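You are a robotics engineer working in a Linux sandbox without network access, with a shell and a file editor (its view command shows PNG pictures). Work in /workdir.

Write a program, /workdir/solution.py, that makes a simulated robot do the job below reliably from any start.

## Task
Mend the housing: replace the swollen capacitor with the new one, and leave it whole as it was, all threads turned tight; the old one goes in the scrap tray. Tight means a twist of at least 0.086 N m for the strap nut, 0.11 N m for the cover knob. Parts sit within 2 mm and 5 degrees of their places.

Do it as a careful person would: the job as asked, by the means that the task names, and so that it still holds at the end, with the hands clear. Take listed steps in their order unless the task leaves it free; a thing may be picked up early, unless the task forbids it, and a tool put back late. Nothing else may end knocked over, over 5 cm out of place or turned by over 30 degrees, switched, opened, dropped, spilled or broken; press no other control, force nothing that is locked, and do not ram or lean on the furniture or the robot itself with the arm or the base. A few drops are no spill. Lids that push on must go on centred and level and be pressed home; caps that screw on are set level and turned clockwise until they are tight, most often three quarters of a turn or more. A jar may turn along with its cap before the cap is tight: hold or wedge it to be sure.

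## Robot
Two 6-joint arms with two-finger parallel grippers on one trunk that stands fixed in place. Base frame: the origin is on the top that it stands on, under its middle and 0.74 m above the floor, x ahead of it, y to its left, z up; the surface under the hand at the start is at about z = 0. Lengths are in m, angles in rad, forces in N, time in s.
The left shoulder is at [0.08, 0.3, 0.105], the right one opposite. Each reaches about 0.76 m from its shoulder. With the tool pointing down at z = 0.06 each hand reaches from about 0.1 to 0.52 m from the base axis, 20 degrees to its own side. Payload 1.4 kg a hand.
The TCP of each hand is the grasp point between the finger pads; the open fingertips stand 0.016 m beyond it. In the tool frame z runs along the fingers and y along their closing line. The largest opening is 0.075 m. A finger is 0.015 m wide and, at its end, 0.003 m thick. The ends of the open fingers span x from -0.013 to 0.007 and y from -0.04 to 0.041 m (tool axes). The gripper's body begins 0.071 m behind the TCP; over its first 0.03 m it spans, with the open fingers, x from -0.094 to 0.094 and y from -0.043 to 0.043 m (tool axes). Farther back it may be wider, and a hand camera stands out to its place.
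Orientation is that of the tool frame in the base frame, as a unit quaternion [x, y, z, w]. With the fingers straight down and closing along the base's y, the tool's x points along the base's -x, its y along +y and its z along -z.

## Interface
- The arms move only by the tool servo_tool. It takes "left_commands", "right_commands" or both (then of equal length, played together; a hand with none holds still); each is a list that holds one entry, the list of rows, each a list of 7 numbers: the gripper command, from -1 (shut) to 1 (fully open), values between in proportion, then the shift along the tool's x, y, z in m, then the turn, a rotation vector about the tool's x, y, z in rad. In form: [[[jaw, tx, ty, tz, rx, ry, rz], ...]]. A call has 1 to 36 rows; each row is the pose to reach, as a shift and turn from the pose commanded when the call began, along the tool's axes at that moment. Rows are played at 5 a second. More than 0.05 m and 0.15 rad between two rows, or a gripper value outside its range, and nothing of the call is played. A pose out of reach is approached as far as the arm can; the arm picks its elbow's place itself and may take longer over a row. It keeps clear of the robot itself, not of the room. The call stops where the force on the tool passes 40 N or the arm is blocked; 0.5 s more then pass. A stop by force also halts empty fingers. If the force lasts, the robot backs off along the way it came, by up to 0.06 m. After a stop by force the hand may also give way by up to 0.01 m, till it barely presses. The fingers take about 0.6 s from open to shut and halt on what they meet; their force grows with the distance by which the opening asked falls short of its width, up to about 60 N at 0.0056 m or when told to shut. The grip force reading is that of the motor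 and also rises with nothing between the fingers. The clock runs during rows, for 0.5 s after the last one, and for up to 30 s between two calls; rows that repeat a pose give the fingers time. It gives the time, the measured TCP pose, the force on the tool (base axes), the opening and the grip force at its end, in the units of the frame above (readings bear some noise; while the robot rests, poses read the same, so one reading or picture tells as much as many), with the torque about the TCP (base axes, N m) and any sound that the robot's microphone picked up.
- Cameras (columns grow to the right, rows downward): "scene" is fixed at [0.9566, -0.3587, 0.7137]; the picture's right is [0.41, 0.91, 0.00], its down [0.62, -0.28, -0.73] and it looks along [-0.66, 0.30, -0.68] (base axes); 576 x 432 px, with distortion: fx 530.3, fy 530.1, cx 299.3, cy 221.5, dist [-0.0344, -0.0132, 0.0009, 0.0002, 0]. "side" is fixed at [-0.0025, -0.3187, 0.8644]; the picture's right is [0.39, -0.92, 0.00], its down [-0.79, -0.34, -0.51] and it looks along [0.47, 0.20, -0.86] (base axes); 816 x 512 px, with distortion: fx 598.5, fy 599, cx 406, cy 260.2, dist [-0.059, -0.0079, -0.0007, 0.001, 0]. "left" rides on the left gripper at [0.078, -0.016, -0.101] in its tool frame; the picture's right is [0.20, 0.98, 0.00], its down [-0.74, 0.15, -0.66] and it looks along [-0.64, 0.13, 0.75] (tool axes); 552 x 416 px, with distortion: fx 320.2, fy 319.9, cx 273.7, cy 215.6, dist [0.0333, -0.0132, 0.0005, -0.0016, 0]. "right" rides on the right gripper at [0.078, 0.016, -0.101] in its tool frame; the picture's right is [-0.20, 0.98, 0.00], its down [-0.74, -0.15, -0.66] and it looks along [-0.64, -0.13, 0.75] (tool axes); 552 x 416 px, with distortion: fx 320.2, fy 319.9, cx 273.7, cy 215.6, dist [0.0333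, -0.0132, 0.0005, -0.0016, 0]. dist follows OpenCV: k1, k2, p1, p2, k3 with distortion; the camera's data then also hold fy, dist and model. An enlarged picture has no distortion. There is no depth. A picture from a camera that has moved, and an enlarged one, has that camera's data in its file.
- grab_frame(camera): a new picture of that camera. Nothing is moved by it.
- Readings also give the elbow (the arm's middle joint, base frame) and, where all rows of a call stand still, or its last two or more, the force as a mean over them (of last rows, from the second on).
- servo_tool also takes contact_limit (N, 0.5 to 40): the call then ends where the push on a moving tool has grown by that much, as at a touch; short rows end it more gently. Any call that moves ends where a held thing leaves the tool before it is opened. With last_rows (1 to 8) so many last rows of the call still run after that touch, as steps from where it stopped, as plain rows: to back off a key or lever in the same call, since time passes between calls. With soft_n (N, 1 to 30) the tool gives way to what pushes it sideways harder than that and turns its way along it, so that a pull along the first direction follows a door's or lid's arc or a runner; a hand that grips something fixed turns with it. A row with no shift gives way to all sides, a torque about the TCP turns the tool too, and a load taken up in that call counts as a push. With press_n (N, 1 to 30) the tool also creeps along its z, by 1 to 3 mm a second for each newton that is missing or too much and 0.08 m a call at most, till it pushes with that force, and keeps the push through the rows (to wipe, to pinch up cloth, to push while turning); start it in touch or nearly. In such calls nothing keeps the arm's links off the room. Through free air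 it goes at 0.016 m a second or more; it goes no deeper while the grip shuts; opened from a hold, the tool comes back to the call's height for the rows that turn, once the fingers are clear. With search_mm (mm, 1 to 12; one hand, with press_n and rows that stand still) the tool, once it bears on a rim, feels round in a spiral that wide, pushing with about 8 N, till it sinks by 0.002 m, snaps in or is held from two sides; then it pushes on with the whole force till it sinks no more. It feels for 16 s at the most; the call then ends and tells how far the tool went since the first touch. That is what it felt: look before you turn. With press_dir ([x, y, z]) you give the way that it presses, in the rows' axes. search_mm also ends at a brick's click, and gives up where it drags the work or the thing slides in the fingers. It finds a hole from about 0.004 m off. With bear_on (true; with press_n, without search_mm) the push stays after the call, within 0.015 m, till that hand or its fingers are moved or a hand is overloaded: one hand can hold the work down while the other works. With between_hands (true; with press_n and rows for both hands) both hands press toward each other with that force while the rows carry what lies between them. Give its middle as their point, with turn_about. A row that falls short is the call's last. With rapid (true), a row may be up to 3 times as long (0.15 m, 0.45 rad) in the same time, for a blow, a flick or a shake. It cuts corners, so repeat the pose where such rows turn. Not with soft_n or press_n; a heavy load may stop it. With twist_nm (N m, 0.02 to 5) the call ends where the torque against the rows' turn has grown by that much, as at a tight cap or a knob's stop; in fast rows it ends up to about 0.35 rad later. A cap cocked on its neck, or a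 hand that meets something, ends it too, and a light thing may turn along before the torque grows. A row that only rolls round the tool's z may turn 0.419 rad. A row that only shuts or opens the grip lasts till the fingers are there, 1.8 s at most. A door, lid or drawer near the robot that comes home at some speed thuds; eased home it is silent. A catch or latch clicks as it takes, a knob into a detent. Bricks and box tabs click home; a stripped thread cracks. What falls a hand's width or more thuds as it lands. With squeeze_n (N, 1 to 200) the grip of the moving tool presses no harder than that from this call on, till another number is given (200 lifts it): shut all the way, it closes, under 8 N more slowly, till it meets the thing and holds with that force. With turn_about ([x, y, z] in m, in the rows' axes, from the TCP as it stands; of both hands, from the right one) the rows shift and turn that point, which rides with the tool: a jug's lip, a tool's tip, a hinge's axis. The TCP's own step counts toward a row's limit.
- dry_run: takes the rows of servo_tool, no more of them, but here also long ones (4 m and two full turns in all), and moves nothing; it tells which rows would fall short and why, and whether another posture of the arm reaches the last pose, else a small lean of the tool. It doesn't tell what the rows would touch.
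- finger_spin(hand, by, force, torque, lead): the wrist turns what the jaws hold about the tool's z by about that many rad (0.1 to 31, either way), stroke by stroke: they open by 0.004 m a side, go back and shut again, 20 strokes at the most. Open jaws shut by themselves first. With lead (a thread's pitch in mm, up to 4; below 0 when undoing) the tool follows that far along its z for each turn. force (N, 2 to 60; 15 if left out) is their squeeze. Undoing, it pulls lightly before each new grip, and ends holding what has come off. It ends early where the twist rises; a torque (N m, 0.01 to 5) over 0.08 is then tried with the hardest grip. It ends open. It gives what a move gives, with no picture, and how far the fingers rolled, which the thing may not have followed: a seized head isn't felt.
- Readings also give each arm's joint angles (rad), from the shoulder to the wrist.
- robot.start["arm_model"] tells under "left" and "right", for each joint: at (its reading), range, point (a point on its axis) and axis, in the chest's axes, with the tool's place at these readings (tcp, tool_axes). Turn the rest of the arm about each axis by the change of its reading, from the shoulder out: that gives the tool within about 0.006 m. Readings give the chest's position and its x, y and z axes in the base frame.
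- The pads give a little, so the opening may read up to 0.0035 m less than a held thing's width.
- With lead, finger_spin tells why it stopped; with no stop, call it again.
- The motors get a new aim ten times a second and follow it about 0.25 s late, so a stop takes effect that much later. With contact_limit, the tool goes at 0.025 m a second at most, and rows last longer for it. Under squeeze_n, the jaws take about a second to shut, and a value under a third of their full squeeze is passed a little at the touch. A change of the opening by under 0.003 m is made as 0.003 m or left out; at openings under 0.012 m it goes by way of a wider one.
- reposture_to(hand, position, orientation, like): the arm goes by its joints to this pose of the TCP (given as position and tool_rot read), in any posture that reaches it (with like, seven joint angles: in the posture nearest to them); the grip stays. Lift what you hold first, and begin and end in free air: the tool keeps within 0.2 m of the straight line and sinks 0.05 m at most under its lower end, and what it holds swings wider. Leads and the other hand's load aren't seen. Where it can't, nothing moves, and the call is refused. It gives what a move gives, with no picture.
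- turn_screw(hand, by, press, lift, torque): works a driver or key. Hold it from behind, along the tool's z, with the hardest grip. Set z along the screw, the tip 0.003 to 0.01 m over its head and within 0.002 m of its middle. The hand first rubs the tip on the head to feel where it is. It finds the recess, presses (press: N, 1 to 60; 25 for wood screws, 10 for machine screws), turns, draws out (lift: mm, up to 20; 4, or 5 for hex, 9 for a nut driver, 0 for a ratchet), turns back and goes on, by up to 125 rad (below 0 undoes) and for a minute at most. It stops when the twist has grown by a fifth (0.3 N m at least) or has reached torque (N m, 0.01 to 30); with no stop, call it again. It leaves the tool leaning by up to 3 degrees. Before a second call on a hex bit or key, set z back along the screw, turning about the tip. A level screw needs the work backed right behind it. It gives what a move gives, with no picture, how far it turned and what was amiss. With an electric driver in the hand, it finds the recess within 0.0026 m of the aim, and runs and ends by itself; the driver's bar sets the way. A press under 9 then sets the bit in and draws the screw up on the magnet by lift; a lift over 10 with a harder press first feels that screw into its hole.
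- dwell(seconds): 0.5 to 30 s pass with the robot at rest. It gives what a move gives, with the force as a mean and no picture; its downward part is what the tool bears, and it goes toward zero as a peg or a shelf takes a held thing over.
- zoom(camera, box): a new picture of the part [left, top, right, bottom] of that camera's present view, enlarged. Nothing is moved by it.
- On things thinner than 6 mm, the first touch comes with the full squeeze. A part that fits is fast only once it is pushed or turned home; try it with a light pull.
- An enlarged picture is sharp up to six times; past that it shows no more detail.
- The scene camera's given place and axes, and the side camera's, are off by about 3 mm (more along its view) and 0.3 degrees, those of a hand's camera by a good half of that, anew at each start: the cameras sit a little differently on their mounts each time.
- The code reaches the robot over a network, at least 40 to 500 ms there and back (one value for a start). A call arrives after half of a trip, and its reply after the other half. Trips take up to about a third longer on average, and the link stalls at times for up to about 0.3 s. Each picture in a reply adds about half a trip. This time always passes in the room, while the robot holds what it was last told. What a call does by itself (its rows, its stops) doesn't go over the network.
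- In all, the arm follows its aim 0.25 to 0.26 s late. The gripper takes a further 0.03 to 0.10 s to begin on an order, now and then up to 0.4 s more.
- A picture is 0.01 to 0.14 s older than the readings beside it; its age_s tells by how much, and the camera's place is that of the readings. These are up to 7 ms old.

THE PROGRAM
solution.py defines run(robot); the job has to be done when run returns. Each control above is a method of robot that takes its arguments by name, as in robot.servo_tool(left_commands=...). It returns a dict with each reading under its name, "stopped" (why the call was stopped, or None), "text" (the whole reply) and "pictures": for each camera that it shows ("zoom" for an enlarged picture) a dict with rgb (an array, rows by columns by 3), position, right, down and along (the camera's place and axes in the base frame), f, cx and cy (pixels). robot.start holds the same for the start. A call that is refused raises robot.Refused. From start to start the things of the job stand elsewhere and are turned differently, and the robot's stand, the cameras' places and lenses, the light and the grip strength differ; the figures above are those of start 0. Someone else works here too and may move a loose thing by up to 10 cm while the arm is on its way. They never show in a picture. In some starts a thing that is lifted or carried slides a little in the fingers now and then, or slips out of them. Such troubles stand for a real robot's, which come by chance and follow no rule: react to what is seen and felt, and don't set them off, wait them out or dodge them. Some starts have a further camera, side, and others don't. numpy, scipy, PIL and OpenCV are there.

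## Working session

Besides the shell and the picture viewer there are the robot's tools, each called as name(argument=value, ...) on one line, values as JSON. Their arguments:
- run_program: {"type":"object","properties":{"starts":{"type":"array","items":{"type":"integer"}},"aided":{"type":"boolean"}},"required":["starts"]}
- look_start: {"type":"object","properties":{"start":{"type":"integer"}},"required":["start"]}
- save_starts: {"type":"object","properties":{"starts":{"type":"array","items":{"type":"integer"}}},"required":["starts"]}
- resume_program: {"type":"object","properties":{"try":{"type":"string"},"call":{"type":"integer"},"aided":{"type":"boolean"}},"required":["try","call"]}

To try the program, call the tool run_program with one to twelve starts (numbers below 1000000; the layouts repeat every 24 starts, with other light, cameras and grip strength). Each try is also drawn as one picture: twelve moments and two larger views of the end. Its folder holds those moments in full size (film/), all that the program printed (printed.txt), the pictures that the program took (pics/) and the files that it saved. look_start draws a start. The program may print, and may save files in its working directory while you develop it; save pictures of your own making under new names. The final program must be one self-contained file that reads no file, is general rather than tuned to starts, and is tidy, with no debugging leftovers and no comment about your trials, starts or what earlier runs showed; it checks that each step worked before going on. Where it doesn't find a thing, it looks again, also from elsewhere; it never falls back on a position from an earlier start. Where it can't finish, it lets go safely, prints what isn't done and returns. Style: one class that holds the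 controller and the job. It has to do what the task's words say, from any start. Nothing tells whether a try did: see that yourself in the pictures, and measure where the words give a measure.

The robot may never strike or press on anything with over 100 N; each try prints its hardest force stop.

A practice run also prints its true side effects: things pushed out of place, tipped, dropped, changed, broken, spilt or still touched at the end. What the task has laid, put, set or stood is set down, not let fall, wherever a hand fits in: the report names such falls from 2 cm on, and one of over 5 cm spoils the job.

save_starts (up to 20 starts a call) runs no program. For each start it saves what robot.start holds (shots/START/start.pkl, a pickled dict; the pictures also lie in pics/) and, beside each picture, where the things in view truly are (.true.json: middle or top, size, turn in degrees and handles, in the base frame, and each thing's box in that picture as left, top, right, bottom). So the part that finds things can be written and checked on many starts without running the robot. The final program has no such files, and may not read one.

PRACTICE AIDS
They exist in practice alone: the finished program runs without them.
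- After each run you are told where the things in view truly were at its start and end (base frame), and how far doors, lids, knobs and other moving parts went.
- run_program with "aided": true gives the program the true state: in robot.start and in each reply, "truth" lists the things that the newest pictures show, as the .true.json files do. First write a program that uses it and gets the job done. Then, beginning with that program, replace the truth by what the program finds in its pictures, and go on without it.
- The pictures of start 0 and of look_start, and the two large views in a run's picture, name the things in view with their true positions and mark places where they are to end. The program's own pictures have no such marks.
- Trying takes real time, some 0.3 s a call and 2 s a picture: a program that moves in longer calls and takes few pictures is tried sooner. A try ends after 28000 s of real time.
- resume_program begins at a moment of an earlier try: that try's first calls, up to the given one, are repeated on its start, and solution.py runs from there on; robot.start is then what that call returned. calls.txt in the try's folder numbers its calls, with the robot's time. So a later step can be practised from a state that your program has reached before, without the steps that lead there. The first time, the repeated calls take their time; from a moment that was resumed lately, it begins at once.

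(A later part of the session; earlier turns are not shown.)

View /workdir/tmp/a.png

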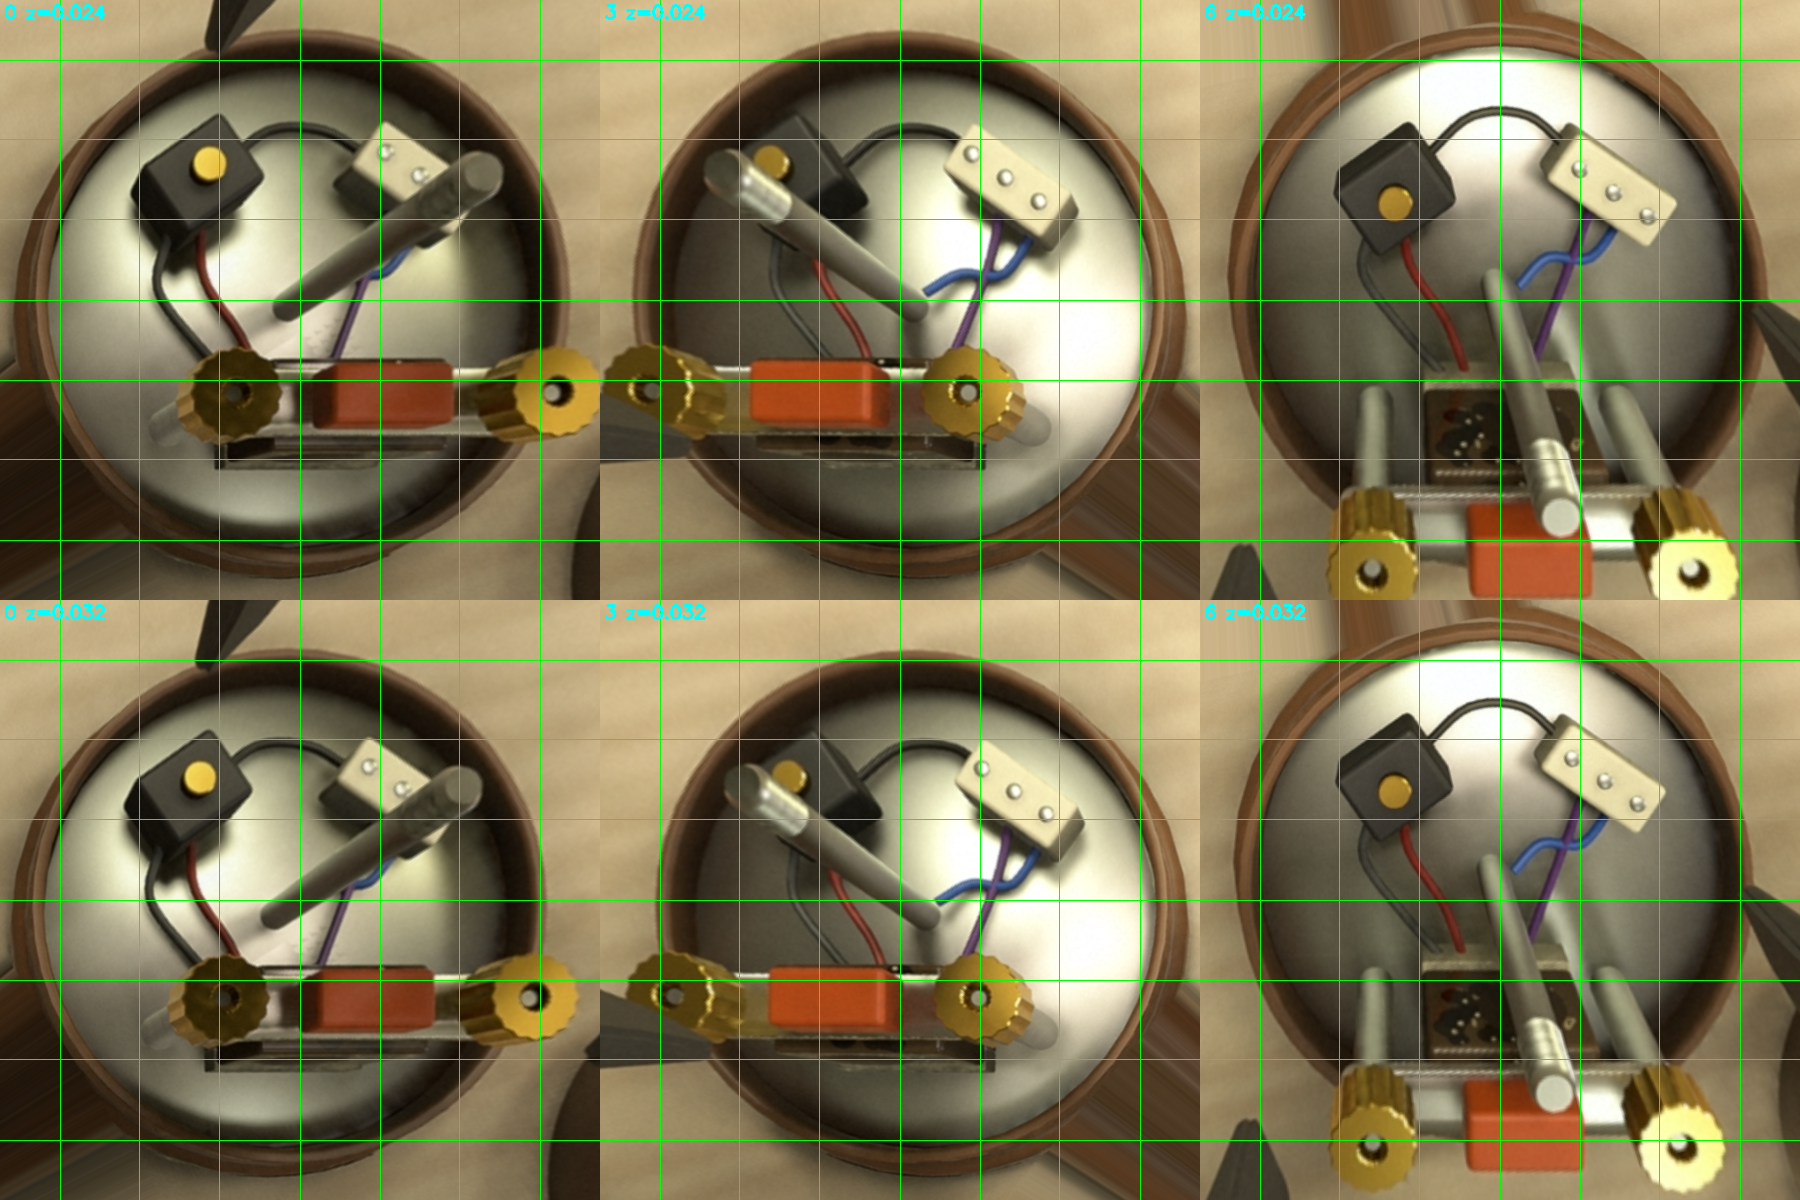

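```bash
cd /workdir && ls -la . src dev tmp runs | head -150 && cat mk.sh
```

```text
.:
total 84
drwxr-xr-x 10 agent agent  4096 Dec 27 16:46 .
drwxr-xr-x 22 root  root   4096 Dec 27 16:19 ..
drwxr-xr-x  2 agent agent  4096 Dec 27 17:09 __pycache__
drwxr-xr-x  2 agent agent  4096 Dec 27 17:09 dev
-rwxr-xr-x  1 agent agent   145 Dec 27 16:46 mk.sh
drwxr-xr-x  2 agent agent  4096 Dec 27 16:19 pics
drwxr-xr-x 24 agent agent  4096 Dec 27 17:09 runs
drwxr-xr-x 26 agent agent  4096 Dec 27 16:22 shots
-rw-r--r--  1 agent agent 34111 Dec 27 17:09 solution.py
drwxr-xr-x  2 agent agent  4096 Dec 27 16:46 src
drwxr-xr-x  3 agent agent  4096 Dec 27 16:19 start0
drwxr-xr-x  2 agent agent  4096 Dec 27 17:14 tmp

dev:
total 72
drwxr-xr-x  2 agent agent 4096 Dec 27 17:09 .
drwxr-xr-x 10 agent agent 4096 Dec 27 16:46 ..
-rw-r--r--  1 agent agent 4314 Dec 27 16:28 base.py
-rw-r--r--  1 agent agent 1032 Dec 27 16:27 edge.py
-rw-r--r--  1 agent agent 1062 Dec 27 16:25 exp1.py
-rw-r--r--  1 agent agent 1227 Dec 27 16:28 exp2.py
-rw-r--r--  1 agent agent  322 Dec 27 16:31 exp3.py
-rw-r--r--  1 agent agent 1045 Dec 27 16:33 exp4.py
-rw-r--r--  1 agent agent  542 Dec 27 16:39 exp5.py
-rw-r--r--  1 agent agent 2461 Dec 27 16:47 exp6.py
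-rw-r--r--  1 agent agent 1561 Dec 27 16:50 exp6b.py
-rw-r--r--  1 agent agent 2755 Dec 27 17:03 exp7.py
-rw-r--r--  1 agent agent 1535 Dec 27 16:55 exp8.py
-rw-r--r--  1 agent agent  547 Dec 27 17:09 exp9.py
-rw-r--r--  1 agent agent 2390 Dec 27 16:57 mix.py
-rw-r--r--  1 agent agent 3108 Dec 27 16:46 off.py
-rw-r--r--  1 agent agent 1364 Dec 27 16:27 vis.py

runs:
total 96
drwxr-xr-x 24 agent agent 4096 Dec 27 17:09 .
drwxr-xr-x 10 agent agent 4096 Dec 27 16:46 ..
drwxr-xr-x  4 agent agent 4096 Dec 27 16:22 003_start16
drwxr-xr-x  4 agent agent 4096 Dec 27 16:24 004_start16
drwxr-xr-x  4 agent agent 4096 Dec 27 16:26 005_start16
drwxr-xr-x  4 agent agent 4096 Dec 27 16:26 005_start4
drwxr-xr-x  4 agent agent 4096 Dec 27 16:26 005_start40
drwxr-xr-x  4 agent agent 4096 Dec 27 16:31 006_start16
drwxr-xr-x  4 agent agent 4096 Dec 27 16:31 007_start1
drwxr-xr-x  4 agent agent 4096 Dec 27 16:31 007_start7
drwxr-xr-x  4 agent agent 4096 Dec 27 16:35 008_start16
drwxr-xr-x  4 agent agent 4096 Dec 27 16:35 008_start4
drwxr-xr-x  4 agent agent 4096 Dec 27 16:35 008_start40
drwxr-xr-x  4 agent agent 4096 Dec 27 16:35 008_start64
drwxr-xr-x  4 agent agent 4096 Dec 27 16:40 009_start18
drwxr-xr-x  4 agent agent 4096 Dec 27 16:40 009_start4
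drwxr-xr-x  4 agent agent 4096 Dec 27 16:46 010_start16
drwxr-xr-x  4 agent agent 4096 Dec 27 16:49 011_start16
drwxr-xr-x  4 agent agent 4096 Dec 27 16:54 012_start16
drwxr-xr-x  4 agent agent 4096 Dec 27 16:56 013_start17
drwxr-xr-x  4 agent agent 4096 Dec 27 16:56 013_start4
drwxr-xr-x  4 agent agent 4096 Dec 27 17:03 014_start16
drwxr-xr-x  4 agent agent 4096 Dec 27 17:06 015_start16
drwxr-xr-x  4 agent agent 4096 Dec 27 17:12 016_start16

src:
total 44
drwxr-xr-x  2 agent agent  4096 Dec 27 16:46 .
drwxr-xr-x 10 agent agent  4096 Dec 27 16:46 ..
-rw-r--r--  1 agent agent  3986 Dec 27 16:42 a_geom.py
-rw-r--r--  1 agent agent 11518 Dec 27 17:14 b_vision.py
-rw-r--r--  1 agent agent  2108 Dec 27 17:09 c_parts.py
-rw-r--r--  1 agent agent 13373 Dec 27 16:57 e_control.py

tmp:
total 77812
drwxr-xr-x  2 agent agent     4096 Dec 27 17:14 .
drwxr-xr-x 10 agent agent     4096 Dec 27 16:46 ..
-rw-r--r--  1 agent agent     1242 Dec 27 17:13 P16.pkl
-rw-r--r--  1 agent agent  2789983 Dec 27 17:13 a.png
-rw-r--r--  1 agent agent      477 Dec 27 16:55 c.py
-rw-r--r--  1 agent agent      510 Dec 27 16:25 cat.py
-rw-r--r--  1 agent agent     2247 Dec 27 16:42 f1.py
-rw-r--r--  1 agent agent     2244 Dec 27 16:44 f2.py
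-rw-r--r--  1 agent agent 66631129 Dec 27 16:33 fit5.pkl
-rw-r--r--  1 agent agent     1023 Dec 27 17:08 g1.py
-rw-r--r--  1 agent agent      766 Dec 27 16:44 h1.py
-rw-r--r--  1 agent agent     1065 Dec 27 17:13 i1.py
-rw-r--r--  1 agent agent     2827 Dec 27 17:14 i2.py
-rw-r--r--  1 agent agent   780923 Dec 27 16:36 leaf.pkl
-rw-r--r--  1 agent agent  2356997 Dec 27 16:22 m0.png
-rw-r--r--  1 agent agent  2266246 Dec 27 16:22 m1.png
-rw-r--r--  1 agent agent  2307246 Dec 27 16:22 m2.png
-rw-r--r--  1 agent agent  2409442 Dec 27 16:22 m3.png
-rw-r--r--  1 agent agent      869 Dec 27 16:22 mont.py
-rw-r--r--  1 agent agent      509 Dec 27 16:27 o1.py
-rw-r--r--  1 agent agent     1871 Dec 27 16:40 o10.py
-rw-r--r--  1 agent agent      725 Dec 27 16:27 o2.py
-rw-r--r--  1 agent agent      339 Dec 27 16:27 o3.py
-rw-r--r--  1 agent agent      930 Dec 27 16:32 o4.py
-rw-r--r--  1 agent agent     5326 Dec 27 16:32 o5.py
-rw-r--r--  1 agent agent      279 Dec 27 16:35 o6.py
-rw-r--r--  1 agent agent     3358 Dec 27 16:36 o7.py
-rw-r--r--  1 agent agent     2350 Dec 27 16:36 o8.py
-rw-r--r--  1 agent agent     2541 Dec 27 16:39 o9.py
-rw-r--r--  1 agent agent      444 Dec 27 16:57 r1.py
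-rw-r--r--  1 agent agent      220 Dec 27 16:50 s.py
-rwxr-xr-x  1 agent agent      271 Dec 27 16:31 v.sh
-rw-r--r--  1 agent agent     1007 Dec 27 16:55 w1.py
-rw-r--r--  1 agent agent      446 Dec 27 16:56 w2.py
-rw-r--r--  1 agent agent     1053 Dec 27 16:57 w3.py
#!/bin/bash
# mk.sh dev files... -> solution.py
cd /workdir; cat src/[a-z]_*.py "$@" > solution.py; python3 -m py_compile solution.py && echo ok
```

```bash
cd /workdir && cat src/a_geom.py src/b_vision.py
```

```text
"""Replace the swollen capacitor in the switch housing and close the housing again."""
from types import SimpleNamespace

import cv2
import numpy as np
from scipy.spatial.transform import Rotation

MM = 1e-3
DEG = np.pi / 180
EX, EY, EZ = np.eye(3)
JOINTS = [0, 1, 3, 4, 5, 6]  # the readings that belong to real joints


# ------------------------------------------------------------------ geometry

def rot(vector):
    return cv2.Rodrigues(np.asarray(vector, float))[0]


def rotvec(matrix):
    return Rotation.from_matrix(matrix[:3, :3]).as_rotvec()


def pose(position=(0, 0, 0), rotation=np.eye(3)):
    matrix = np.eye(4)
    matrix[:3, :3] = rotation
    matrix[:3, 3] = position
    return matrix


def inverse(matrix):
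    return pose(-matrix[:3, :3].T @ matrix[:3, 3], matrix[:3, :3].T)


def carry(matrix, points):
    return np.asarray(points, float) @ matrix[:3, :3].T + matrix[:3, 3]


def shifted(matrix, shift):
    return pose(matrix[:3, 3] + shift, matrix[:3, :3])


def nudged(matrix, step):
    """The pose shifted by step[:3] and turned about its own origin by step[3:], in base axes."""
    return pose(matrix[:3, 3] + step[:3], rot(step[3:]) @ matrix[:3, :3])


def difference(goal, start):
    """The step that nudges start into goal."""
    return np.r_[goal[:3, 3] - start[:3, 3], rotvec(goal[:3, :3] @ start[:3, :3].T)]


def unit(vectors):
    vectors = np.asarray(vectors, float)
    return vectors / np.maximum(np.linalg.norm(vectors, axis=-1, keepdims=True), 1e-12)


def heading(vector):
    return np.arctan2(vector[1], vector[0])


def level(angle):
    return np.array([np.cos(angle), np.sin(angle), 0.0])


def wrap(angle, period=2 * np.pi):
    return (angle + period / 2) % period - period / 2


def upright(position, yaw=0.0):
    return pose(position, rot(EZ * yaw))


def tool_down(position, yaw, lean=0.0, toward=None):
    """A tool pose whose camera faces yaw, with the fingers leaning from the vertical toward a heading."""
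    axis = level((yaw if toward is None else toward) - np.pi / 2)
    return pose(position, rot(axis * lean) @ rot(EZ * yaw) @ np.diag([-1.0, 1.0, -1.0]))


def corners(low, high):
    return np.array([[x, y, z] for x in (low[0], high[0]) for y in (low[1], high[1]) for z in (low[2], high[2])], float)


def chain(arm, q):
    """The tool pose, and a point on each joint axis and its direction, at joint angles q."""
    turn, shift, points, axes = np.eye(3), np.zeros(3), [], []
    for point, axis, angle in zip(arm.points, arm.axes, q - arm.at):
        points.append(turn @ point + shift)
        axes.append(turn @ axis)
        turn = turn @ rot(axis * angle)
        shift = points[-1] - turn @ point
    return pose(shift, turn) @ arm.tool, np.array(points), np.array(axes)


def jacobian(tip, points, axes):
    return np.vstack([np.cross(axes, tip - points).T, axes.T])


def solve_joints(arm, goal, q, margin=0.03):
    """Joint angles near q that put the tool at goal, or None."""
    weight = np.array([1, 1, 1, 0.2, 0.2, 0.2])
    before = np.inf
    for count in range(40):
        tool, points, axes = chain(arm, q)
        error = difference(goal, tool) * weight
        size = np.linalg.norm(error)
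        if size < 0.02 * MM:
            return q
        if count > 6 and size > 0.97 * before:
            break
        before = size
        rates = jacobian(tool[:3, 3], points, axes) * weight[:, None]
        step = np.linalg.solve(rates.T @ rates + 1e-5 * np.eye(6), rates.T @ error)
        q = np.clip(q + step / max(1, 2 * np.abs(step).max()), arm.low + margin, arm.high - margin)
    return None


def gravity_torques(tool, points, axes):
    """Roughly what the arm's own weight asks of each joint."""
    centres = np.vstack([points[0], (points[1:5] + points[2:6]) / 2, points[5] + 0.03 * tool[:3, 2]])
    weights = -9.81 * np.array([0, 1.2, 0.9, 0.4, 0.35, 0.6])[:, None] * EZ
    return np.array([axes[j] @ np.cross(centres[j:] - points[j], weights[j:]).sum(0) for j in range(6)])


# ------------------------------------------------------------------ pictures

def make_view(picture):
    """A picture without distortion, with its camera's pose and lens."""
    rgb = picture["rgb"]
    focal = np.array([picture["f"], picture.get("fy", picture["f"])], float)
    centre = np.array([picture["cx"], picture["cy"]], float)
    if picture.get("dist") is not None:
        lens = np.array([[focal[0], 0, centre[0]], [0, focal[1], centre[1]], [0, 0, 1]])
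        rgb = cv2.undistort(rgb, lens, np.asarray(picture["dist"], float))
    axes = Rotation.from_matrix(np.array([picture["right"], picture["down"], picture["along"]]).T).as_matrix()
    image = cv2.GaussianBlur(np.log(rgb.astype(np.float32) + 16), (0, 0), 0.9)
    return SimpleNamespace(rgb=rgb, image=image, focal=focal, centre=centre, size=np.array(rgb.shape[1::-1]),
                           pose=pose(picture["position"], axes), blind=np.zeros(rgb.shape[:2], np.uint8))


def project(view, points):
    local = carry(inverse(view.pose), points)
    return local[..., :2] / np.maximum(local[..., 2:], 1e-4) * view.focal + view.centre


def back_project(view, pixels, height):
    """Where the rays through these pixels meet a level plane."""
    flat = (np.asarray(pixels, float) - view.centre) / view.focal
    rays = np.concatenate([flat, np.ones_like(flat[..., :1])], -1) @ view.pose[:3, :3].T
    return view.pose[:3, 3] + rays * ((height - view.pose[2, 3]) / np.minimum(rays[..., 2:], -1e-3))


def sample(image, pixels, method=cv2.INTER_LINEAR):
    grid = np.clip(pixels, -1e4, 1e4).astype(np.float32).reshape(len(pixels), -1, 2)
    values = cv2.remap(image, grid[..., 0], grid[..., 1], method, borderMode=cv2.BORDER_REPLICATE)
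    return values.reshape(pixels.shape[:-1] + image.shape[2:])


def in_sight(view, pixels, margin=4):
    inside = np.all((pixels > margin) & (pixels < view.size - 1 - margin), axis=-1)
    return inside & (sample(view.blind, pixels, cv2.INTER_NEAREST) == 0)


def paint(view, mask, points, grow=0):
    """Mark the convex outline of these points in a mask of the view."""
    hull = cv2.convexHull(np.clip(project(view, points), -2e4, 2e4).round().astype(np.int32))
    cv2.fillConvexPoly(mask, hull, 1)
    if grow >= 1:
        cv2.polylines(mask, [hull], True, 1, int(2 * grow))


# An outline is an array of rows: point, tangent, outward direction, polarity (1: brighter outside, 0: either).

def edge(start, end, outward, polarity=0, spacing=1.5 * MM):
    start, end = np.asarray(start, float), np.asarray(end, float)
    count = max(2, int(np.linalg.norm(end - start) / spacing))
    points = start + (end - start) * (np.arange(count)[:, None] + 0.5) / count
    return np.c_[points, np.tile(np.r_[unit(end - start), unit(outward), polarity], (count, 1))]


def ring(centre, radius, eye, count, polarity=0, side="all", rounding=0.0):
    """A level circle: all of it, its 'near' or 'far' half, or the 'brow' of a rounded upper edge."""
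    angles = (np.arange(count) + 0.5) * 2 * np.pi / count
    out = np.c_[np.cos(angles), np.sin(angles), 0 * angles]
    along = np.cross(EZ, out)
    points = np.asarray(centre, float) + radius * out
    sight = unit(eye - points)
    facing = (sight * out).sum(1)
    if side == "brow":
        out = unit(np.cross(along, sight))
        points = points + rounding * out
    keep = {"all": facing > -2, "near": facing > 0.04, "far": facing < -0.04, "brow": facing < 0.0}[side]
    return np.c_[points, along, out, np.full(count, polarity)][keep]


def flanks(centre, radius, low, high, eye, polarity=0, spacing=1.5 * MM):
    """The two sides of an upright cylinder."""
    offset = eye[:2] - centre[:2]
    if np.linalg.norm(offset) < 1.05 * radius:
        return np.zeros((0, 10))
    spread = np.arccos(radius / np.linalg.norm(offset))
    sides = [level(heading(offset) + sign * spread) for sign in (1, -1)]
    foot = np.r_[centre[:2], 0]
    return np.vstack([edge(foot + radius * out + low * EZ, foot + radius * out + high * EZ, out, polarity, spacing) for out in sides])


def block(place, size, eye, polarity=0, rounding=0.0, creases=False, spacing=1.5 * MM):
    """The contour of a box with rounded edges, centred at place; with creases, also the edges between seen faces."""
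    half, local = np.asarray(size) / 2, carry(inverse(place), eye)
    parts = [np.zeros((0, 10))]
    for along in range(3):
        for signs in ((1, 1), (1, -1), (-1, 1), (-1, -1)):
            faces = np.delete(np.eye(3), along, 0) * np.array(signs)[:, None]
            middle, reach = faces.sum(0) * (half - rounding), np.eye(3)[along] * (half[along] - rounding - 0.5 * MM)
            seen = faces @ (local - middle) > 0
            if seen.sum() == 1:
                out = unit(np.cross(reach, local - middle))
                out *= np.sign(out @ faces.sum(0))
                parts.append(edge(middle + rounding * out - reach, middle + rounding * out + reach, out, polarity, spacing))
            elif seen.all() and creases:
                out = unit(faces.sum(0))
                parts.append(edge(middle + rounding * out - reach, middle + rounding * out + reach, faces[0] - faces[1], 0, spacing))
    return placed(place, np.vstack(parts))


def placed(place, outline):
    return np.c_[carry(place, outline[:, :3]), outline[:, 3:6] @ place[:3, :3].T, outline[:, 6:9] @ place[:3, :3].T, outline[:, 9]]


def unhidden(outline, eye, cylinders=(), boxes=()):
    """The part of an outline that no upright cylinder (x, y, radius, low, high) or box (place, size) hides."""
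    points = outline[:, :3]
    rays = eye - points + 1e-9
    seen = np.ones(len(points), bool)
    for x, y, radius, low, high in cylinders:
        limits = np.sort((np.array([low, high]) - points[:, 2:]) / rays[:, 2:], axis=1).clip(0, 1)
        flat = points[:, :2] - (x, y)
        nearest = np.clip(-(flat * rays[:, :2]).sum(1) / (rays[:, :2] ** 2).sum(1), limits[:, 0], limits[:, 1])
        seen &= (limits[:, 1] <= limits[:, 0]) | (np.linalg.norm(flat + nearest[:, None] * rays[:, :2], axis=1) > radius)
    for place, size in boxes:
        local, turned = carry(inverse(place), points), rays @ place[:3, :3]
        limits = np.sort([(sign * np.asarray(size) / 2 - local) / turned for sign in (-1, 1)], axis=0)
        seen &= limits[0].max(1).clip(0, 1) >= limits[1].min(1).clip(0, 1)
    return outline[seen]


def trace(view, shape, place):
    """The visible points of a shape at this place, their pixels, their normals in the picture and polarities."""
    outline = shape(carry(inverse(place), view.pose[:3, 3]))
    points = carry(place, outline[:, :3])
    pixels = project(view, points)
    along = project(view, points + 1e-4 * outline[:, 3:6] @ place[:3, :3].T) - pixels
    out = project(view, points + 1e-4 * outline[:, 6:9] @ place[:3, :3].T) - pixels
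    normals = unit(along[:, ::-1] * (1, -1))
    normals *= np.where((normals * out).sum(1) < 0, -1, 1)[:, None]
    seen = in_sight(view, pixels) if len(pixels) else np.zeros(0, bool)
    return points[seen], pixels[seen], normals[seen], outline[seen, 9]


def edge_strength(slopes, polarity):
    """How clear an edge these colour slopes make, from 0 to 1."""
    size = np.sqrt((slopes ** 2).mean(-1))
    size = np.where(polarity * slopes.mean(-1) < 0, 0, size)
    return size / (size + 0.05)


def measure_edges(view, shape, place, reach):
    """For each point of the shape, how far the nearest clear edge lies (m), and how a nudge of the shape changes that."""
    points, pixels, normals, polarity = trace(view, shape, place)
    if len(points) < 3:
        return np.zeros((0, 6)), np.zeros(0), np.zeros(0), np.zeros(0)
    local = carry(inverse(view.pose), points)
    grain = local[:, 2] / view.focal[0]
    steps = np.arange(-1, 1.001, 1 / np.ceil(max(2.5, reach / np.median(grain)) * 1.5))
    span = np.maximum(2.5, reach / grain)
    line = pixels[:, None] + (steps * span[:, None])[..., None] * normals[:, None]
    sideways = normals[:, None, ::-1] * (1, -1)
    profile = sum(sample(view.image, line + k * sideways, cv2.INTER_CUBIC) for k in (-2, -0.7, 0.7, 2)) / 4
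    spacing = span * (steps[1] - steps[0])
    strength = edge_strength(np.gradient(profile, axis=1) / spacing[:, None, None], polarity[:, None])
    left, middle, right = strength[:, :-2], strength[:, 1:-1], strength[:, 2:]
    peaks = np.where((middle >= left) & (middle > right), middle * (1 - 0.4 * steps[1:-1] ** 2), 0)
    rows, best = np.arange(len(points)), peaks.argmax(1)
    left, middle, right = left[rows, best], middle[rows, best], right[rows, best]
    fine = np.clip(0.5 * (left - right) / np.minimum(left - 2 * middle + right, -1e-9), -0.5, 0.5)
    gaps = (steps[best + 1] * span + fine * spacing) * grain
    rates = np.c_[normals, -(normals * local[:, :2]).sum(1) / local[:, 2]] @ view.pose[:3, :3].T
    rates = np.c_[rates, np.cross(points - place[:3, 3], rates)]
    return rates, gaps, np.clip((peaks[rows, best] - 0.15) / 0.3, 0, 1), grain


def fit_shape(views, shape, place, spread, reaches, prior=None):
    """Refine a shape's place by the edges in these views; spread is the doubt about each of its six freedoms."""
    prior = place if prior is None else prior
    stiffness = np.diag(1 / np.square(spread))
    information, support, count = np.zeros((6, 6)), 0.0, 0
    for reach in reaches:
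        rates, gaps, clarity, grain = map(np.concatenate, zip(*(measure_edges(view, shape, place, reach) for view in views)))
        count = len(gaps)
        if count < 6:
            break
        noise = np.hypot(np.hypot(0.4 * grain, 0.08 * MM), reach / 12)
        step = np.zeros(6)
        for tolerance in (8, 4, 2.5, 2, 2):
            agreement = 1 / (1 + ((gaps - rates @ step) / (tolerance * noise)) ** 2) ** 2
            weighted = rates.T * (clarity * agreement / noise ** 2) / 4
            information = weighted @ rates
            step = np.linalg.solve(information + stiffness, weighted @ gaps + stiffness @ difference(prior, place))
        place = nudged(place, step)
        support = (clarity * (np.abs(gaps - rates @ step) < 3 * noise)).mean()
    return SimpleNamespace(place=place, information=information, support=support, count=count)


def shift_scores(view, shape, place, shifts, blur=1.0):
    """How well the shape's outline meets edges when it is moved in the picture by each of these pixel shifts."""
    _, pixels, normals, polarity = trace(view, shape, place)
    if len(pixels) < 6:
        return np.zeros(len(shifts))
    cache = view.__dict__.setdefault("slopes", {})
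    if blur not in cache:
        soft = cv2.GaussianBlur(view.image, (0, 0), blur)
        cache[blur] = [cv2.Sobel(soft, cv2.CV_32F, dx, 1 - dx) * np.float32(np.hypot(1, blur) / 8) for dx in (1, 0)]
    moved = pixels[:, None] + shifts
    slopes = sum(sample(part, moved) * normals[:, k, None, None].astype(np.float32) for k, part in enumerate(cache[blur]))
    return edge_strength(slopes, polarity[:, None]).mean(0)


def slide_shape(view, shape, place, reach, count=12):
    """Slide a shape across the line of sight to where its outline meets the most edges; gives place and score."""
    grain = carry(inverse(view.pose), place[:3, 3])[2] / view.focal[0]
    steps = np.linspace(-1, 1, 2 * count + 1) * reach / grain
    shifts = np.stack(np.meshgrid(steps, steps), -1).reshape(-1, 2)
    scores = shift_scores(view, shape, place, shifts, max(1.0, round(0.5 * (steps[1] - steps[0]))))
    return shifted(place, view.pose[:3, :2] @ shifts[scores.argmax()] * grain), scores.max()
```

```bash
cd /workdir && cat src/c_parts.py src/e_control.py
```

```text
# ------------------------------------------------------------------ the hand and the parts, as outlines seen from an eye

TIP = 15.5 * MM  # how far the fingertips stand beyond the TCP


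def finger_outline(gap):
    def shape(eye):
        parts = []
        for side in (1, -1):
            def at(x, depth, z):
                return np.array([x * MM, side * (gap / 2 + depth * MM), z * MM])
            parts.append(edge(at(6, 3.3, 11), at(6, 7.7, -13), side * EY, 1))
            parts.append(edge(at(5, 0.3, 15.9), at(5, 1.7, 15.9), EZ, 1, 0.4 * MM))
            if side * eye[1] < gap / 2 - 6 * MM:
                parts.append(edge(at(-7.9, 0, 12), at(-27.1, 0.5, -10), -side * EY, 1))
                parts.append(edge(at(4, 0, 14.6), at(-2.5, 0, 14.6), -side * EY, 1))
        return np.vstack(parts)
    return shape


FINGER = [(15.9, -6, 2.5), (-15.5, -32, 8), (-38, -55, 17), (-49, -96, 22), (-66, -96, 22)]  # z, back edge and thickness in mm


def finger_solids(gap):
    """Convex pieces that cover the fingers and the slide behind them, in the tool frame."""
    pieces = [corners((-0.096, -0.06, -0.09), (-0.003, 0.06, -0.066))]
    for side in (1, -1):
        slabs = [np.array([[x * MM, side * (gap / 2 + depth * MM), z * MM] for x in (7, back) for depth in (0, thick)])
                 for z, back, thick in FINGER]
        pieces += [np.vstack(pair) for pair in zip(slabs, slabs[1:])]
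    return pieces


HP = dict(r0=55.19, z0=69.13, rho=7.0, rb=70.0, zb=0.3, rs=66.2, zs=10.66, rhos=4.37, rbo=14.0, zbo=76.0, ri=64.9, zi=26.9)


def closed_outline(eye):
    P = {k: v * MM for k, v in HP.items()}
    origin = np.zeros(3)
    outline = np.vstack([
        ring(EZ * P['z0'], P['r0'], eye, 150, 1, "brow", P['rho']),
        ring(EZ * P['zb'], P['rb'], eye, 150, 1, "near"),
        ring(EZ * P['zs'], P['rs'], eye, 150, 1, "brow", P['rhos']),
        ring(EZ * P['zi'], P['ri'], eye, 150, 1, "near"),
        ring(EZ * P['zbo'], P['rbo'], eye, 40, 1, "near")])
    return unhidden(outline, eye, [(0, 0, 0.0605, 0, 0.0715), (0, 0, 0.016, 0.082, 0.108), (0, 0, 0.0632, 0, 0.024)])



# ------------------------------------------------------------------ the job

class Unfinished(Exception):
    """A step could not be done."""


# What the readings miss, and where the housing stands: joint offsets, joint flex per N m, play of the base joint,
# shift and turn of the hand's camera, and the housing's x, y and yaw.
FIX_GUESS = np.r_[np.zeros(6), np.array([0.05, 0.12, 0.3, 1.1, -0.12]) * DEG, np.zeros(9)]
FIX_DOUBT = np.r_[np.array([1.5, 1.5, 1.5, 2, 2, 3, 0.03, 0.05, 0.1, 0.3, 0.05]) * DEG, [0.3 * MM] * 3, [0.15 * DEG] * 3, 4 * MM, 4 * MM, 3]
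SLACK = np.array([3.5, 6.5, 9, 5.5, 2, 4]) * 1e-3  # how far each joint trails its command


class Job:
    def __init__(self, robot):
        self.robot = robot
        self.reading = robot.start
        self.arms = {side: self.read_arm(side) for side in ("left", "right")}
        self.arm = self.arms["right"]
        self.sightings = []

    # -------------------------------------------------------------- readings

    def read_arm(self, side):
        start = self.robot.start
        model = start["arm_model"][side]
        chest = pose(start["chest position"], np.array(start["chest axes"], float).T)
        limits = np.array(model["range"])[JOINTS]
        tool = pose(model["tcp"], Rotation.from_matrix(np.array(model["tool_axes"]).T).as_matrix())
        arm = SimpleNamespace(side=side, at=np.array(model["at"])[JOINTS], low=limits[:, 0], high=limits[:, 1],
                              points=carry(chest, np.array(model["point"])[JOINTS]), tool=chest @ tool,
                              axes=unit(np.array(model["axis"])[JOINTS]) @ chest[:3, :3].T,
                              jaw=1.0, sense=0.0, lead=np.zeros(6), guess=FIX_GUESS.copy(), fix=FIX_GUESS.copy())
        arm.mount = inverse(self.read_pose(arm)) @ make_view(start["pictures"][side]).pose
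        return arm

    def value(self, name, arm=None):
        return np.asarray(self.reading[f"{(arm or self.arm).side}_{name}"], float)

    def joints(self, arm=None):
        return self.value("joint angles", arm)[JOINTS]

    def gap(self):
        return float(self.value("finger_gap"))

    def read_pose(self, arm=None):
        arm = arm or self.arm
        return pose(self.value("position", arm), chain(arm, self.joints(arm))[0][:3, :3])

    def fine_joints(self):
        """The joint readings, refined by the finer reading of the hand's position."""
        q = self.joints()
        tool, points, axes = chain(self.arm, q)
        return q + np.linalg.pinv(jacobian(tool[:3, 3], points, axes)[:3], 0.05) @ (self.value("position") - tool[:3, 3])

    def bending(self, q, sense):
        """How the first eleven corrections act on the joint angles."""
        torques = gravity_torques(*chain(self.arm, q))
        return np.c_[np.eye(6), np.diag(torques)[:, 1:5], np.eye(6)[0] * sense]

    def true_pose(self, q, read=None, sense=None):
        bend = self.bending(q, self.arm.sense if sense is None else sense)
        tool = chain(self.arm, q + bend @ self.arm.fix[:11])[0]
        return tool if read is None else tool @ inverse(chain(self.arm, q)[0]) @ read

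    def tool(self):
        """Where the hand truly is, as far as is known."""
        return self.true_pose(self.joints(), self.read_pose())

    def camera_mount(self):
        return nudged(self.arm.mount, self.arm.fix[11:17])

    def housing(self):
        x, y, yaw = self.arm.fix[17:]
        return upright((x, y, 0), yaw)

    def joints_for(self, goal, near=None, margin=0.03):
        """The joint readings at which the hand truly is at goal, or None."""
        arm = self.arm
        q = self.joints() if near is None else near
        for _ in range(2):
            error = self.bending(q, arm.sense) @ arm.fix[:11]
            true_arm = SimpleNamespace(**{**vars(arm), "at": arm.at - error})
            q = solve_joints(true_arm, goal, q, margin)
            if q is None:
                break
        return q

    def outward(self, point):
        return heading(point - self.arm.points[0])

    def steepest(self, point, yaw=None, least=0.0):
        """The most upright pose in which the hand comfortably reaches a point, or None."""
        out = self.outward(point)
        for lean in np.arange(least, 1.2, 0.05):
            goal = tool_down(point, out if yaw is None else yaw, lean, out)
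            if self.joints_for(goal, self.posture_toward(point), 0.05) is not None:
                return goal
        return None

    def posture_toward(self, point):
        """An ordinary posture turned toward a point, to begin a search from."""
        q = self.arm.at.copy()
        q[0] += self.arm.axes[0, 2] * wrap(self.outward(point) - self.outward(self.arm.tool[:3, 3]))
        return q

    # -------------------------------------------------------------- looking

    def look(self, point=None, radius=None):
        """A view from the hand, enlarged to this radius round a point if one is given, with the fingers masked."""
        side = self.arm.side
        if point is None:
            picture = self.robot.grab_frame(camera=side)["pictures"][side]
        else:
            lens = make_view(self.robot.start["pictures"][side])
            lens.pose = self.tool() @ self.camera_mount()
            picture = self.enlarge(side, lens, point, radius)
        view = make_view(picture)
        view.q, view.sense, view.gap = self.joints(), self.arm.sense, self.gap()
        view.read = view.pose @ inverse(self.arm.mount)
        self.place_view(view)
        for solid in finger_solids(view.gap):
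            paint(view, view.blind, carry(view.tool, solid), 0.011 * view.focal[0])
        return view

    def enlarge(self, camera, lens, point, radius):
        half = max(radius * lens.focal[0] / np.linalg.norm(point - lens.pose[:3, 3]), lens.size[1] / 12)
        half = np.minimum(half * lens.size / lens.size[1], lens.size / 2)
        middle = np.clip(project(lens, point), half, lens.size - half)
        box = [int(round(value)) for value in np.r_[middle - half, middle + half]]
        return self.robot.zoom(camera=camera, box=box)["pictures"]["zoom"]

    def place_view(self, view):
        view.tool = self.true_pose(view.q, view.read, view.sense)
        view.pose = view.tool @ self.camera_mount()

    def find_camera(self):
        """Find from the outline of the open fingers where the camera sits on the hand."""
        view = self.look(self.tool()[:3, 3], 0.045)
        view.pose, view.blind = self.arm.mount, np.zeros_like(view.blind)
        shape = finger_outline(view.gap)
        place, _ = slide_shape(view, shape, np.eye(4), 5 * MM)
        fit = fit_shape([view], shape, place, np.r_[[3 * MM] * 3, [1e-5] * 3], np.array([2, 1, 0.6, 0.5]) * MM, np.eye(4))
        if fit.support > 0.6:
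            self.arm.guess[11:14] = self.arm.fix[11:14] = -fit.place[:3, 3]
        return fit.support > 0.6

    def note_housing(self, view, fit, round_only):
        """Take a sighting of the housing into the arm's corrections."""
        turn = np.kron(np.eye(2), view.pose[:3, :3])
        self.sightings.append(SimpleNamespace(q=view.q, sense=view.sense, read=view.read, round_only=round_only,
                                              seen=inverse(view.pose) @ fit.place, information=turn.T @ fit.information @ turn))
        self.calibrate(view.q)
        self.place_view(view)

    def calibrate(self, near):
        """Fit the corrections to all sightings, trusting most the recent ones from postures like this one."""
        arm = self.arm
        for _ in range(3):
            normal = np.diag(1 / FIX_DOUBT ** 2)
            target = normal @ (arm.guess - arm.fix)
            housing = self.housing()
            for age, sighting in enumerate(self.sightings[::-1][:60]):
                bend = self.bending(sighting.q, sighting.sense)
                tool, points, axes = chain(arm, sighting.q + bend @ arm.fix[:11])
                tool = tool @ inverse(chain(arm, sighting.q)[0]) @ sighting.read
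                camera = tool @ self.camera_mount()
                place = camera @ sighting.seen
                if sighting.round_only:
                    place = place @ upright((0, 0, 0), heading(place[:3, :3].T @ housing[:3, 0]))
                by_joints = jacobian(place[:3, 3], points, axes)
                by_turn = jacobian(place[:3, 3], camera[:3, 3], tool[:3, :3].T)
                rates = np.c_[by_joints @ bend, np.r_[tool[:3, :3], np.zeros((3, 3))], by_turn, -np.eye(6)[:, [0, 1, 5]]]
                turn = np.kron(np.eye(2), camera[:3, :3])
                spread = np.linalg.inv(turn @ sighting.information @ turn.T + 1e-3 * np.eye(6))
                slack = (0.01 + min(0.09, 0.3 * np.abs(sighting.q - near).max() + 0.02 * age)) * DEG
                weight = np.linalg.inv(spread + by_joints @ by_joints.T * slack ** 2 + np.diag([0.1 * MM] * 3 + [0.1 * DEG] * 3) ** 2)
                error = difference(housing, place)
                sighting.misfit = error @ weight @ error
                weight /= 1 + sighting.misfit / 60
                normal += rates.T @ weight @ rates
                target += rates.T @ weight @ error
            arm.fix += np.linalg.solve(normal, target)

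    # -------------------------------------------------------------- moving

    def command(self, rows, bound=False, **options):
        """Play rows, and keep track of how far each joint's command leads the joint; bound: something holds the hand."""
        arm, before = self.arm, self.fine_joints()
        aim = chain(arm, before + arm.lead)[0] @ pose(rows[-1][1:4], rot(rows[-1][4:]))
        self.reading = self.robot.servo_tool(**{f"{arm.side}_commands": [rows]}, **options)
        after = self.fine_joints()
        arm.sense = float(np.clip(arm.sense + (after[0] - before[0]) / 0.003, -1, 1))
        aimed = None if self.reading["stopped"] else solve_joints(arm, aim, after, -0.1)
        arm.lead = np.zeros(6) if aimed is None else aimed - after
        if not bound:
            arm.lead = np.clip(arm.lead, -SLACK, SLACK)
        return self.reading["stopped"]

    def play(self, path, **options):
        """Move through these joint readings, taking up the joints' slack; gives the reason if the move is cut short."""
        arm = self.arm
        last, lead, poses = self.fine_joints(), np.clip(arm.lead, -SLACK, SLACK), []
        for q in path:
            lead, last = np.clip(lead + 1.5 * (q - last), -SLACK, SLACK), q
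            poses.append(chain(arm, np.clip(q + lead, arm.low, arm.high))[0])
        while poses:
            origin = inverse(chain(arm, self.fine_joints() + arm.lead)[0])
            steps, last = [], np.eye(4)
            while poses and len(steps) < 33 and np.linalg.norm(rotvec(origin @ poses[0])) < 3.0:
                goal = origin @ poses.pop(0)
                step = difference(goal, last)
                count = int(max(np.linalg.norm(step[:3]) / 0.048, np.linalg.norm(step[3:]) / 0.148)) + 1
                steps += [nudged(last, step * (k + 1) / count) for k in range(count)]
                last = goal
            stopped = self.command([[arm.jaw, *step[:3, 3].tolist(), *rotvec(step).tolist()] for step in steps], **options)
            if stopped:
                return stopped
        return None

    def straight(self, goal, pace=0.03, start=None, near=None):
        """Joint readings along a straight line to goal, or None where the arm cannot follow it."""
        start = self.tool() if start is None else start
        step = difference(goal, start)
        count = int(max(np.linalg.norm(step[:3]) / pace, np.linalg.norm(step[3:]) / min(0.13, 20 * pace))) + 1
        path = []
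        for k in range(count):
            near = self.joints_for(nudged(start, step * (k + 1) / count), near, 0.005)
            if near is None:
                return None
            path.append(near)
        return path

    def slide(self, goal, pace=0.03, **options):
        path = self.straight(goal, pace)
        if path is None:
            raise Unfinished("a place is out of the arm's reach")
        return self.play(path, **options)

    def settle(self, goal, tolerance=0.5 * MM, tries=4):
        """Creep to goal until the hand rests within tolerance of it."""
        for _ in range(tries):
            error = difference(goal, self.tool())
            if np.linalg.norm(error[:3]) + 0.03 * np.linalg.norm(error[3:]) < tolerance:
                break
            self.slide(goal)

    def sweep(self, q0, q1):
        """Joint readings in even steps from one posture to another."""
        fine = [chain(self.arm, q0 + (q1 - q0) * share)[0] for share in np.linspace(0, 1, 9)]
        steps = np.array([difference(b, a) for a, b in zip(fine, fine[1:])])
        length = max(np.linalg.norm(steps[:, :3], axis=1).max() / 0.04, np.linalg.norm(steps[:, 3:], axis=1).max() / 0.13)
        count = int(max(8 * length, np.abs(q1 - q0).max() / 0.16)) + 1
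        return [q0 + (q1 - q0) * (k + 1) / count for k in range(count)]

    def set_jaw(self, opening=None, squeeze=None, bound=False):
        """Open the fingers to this width, or shut them with this force."""
        self.arm.jaw = -1.0 if opening is None else float(np.clip(opening / 0.0375 - 1, -1, 1))
        self.command([[self.arm.jaw, 0, 0, 0, 0, 0, 0]], bound, **({} if squeeze is None else {"squeeze_n": squeeze}))
        return self.gap()
```

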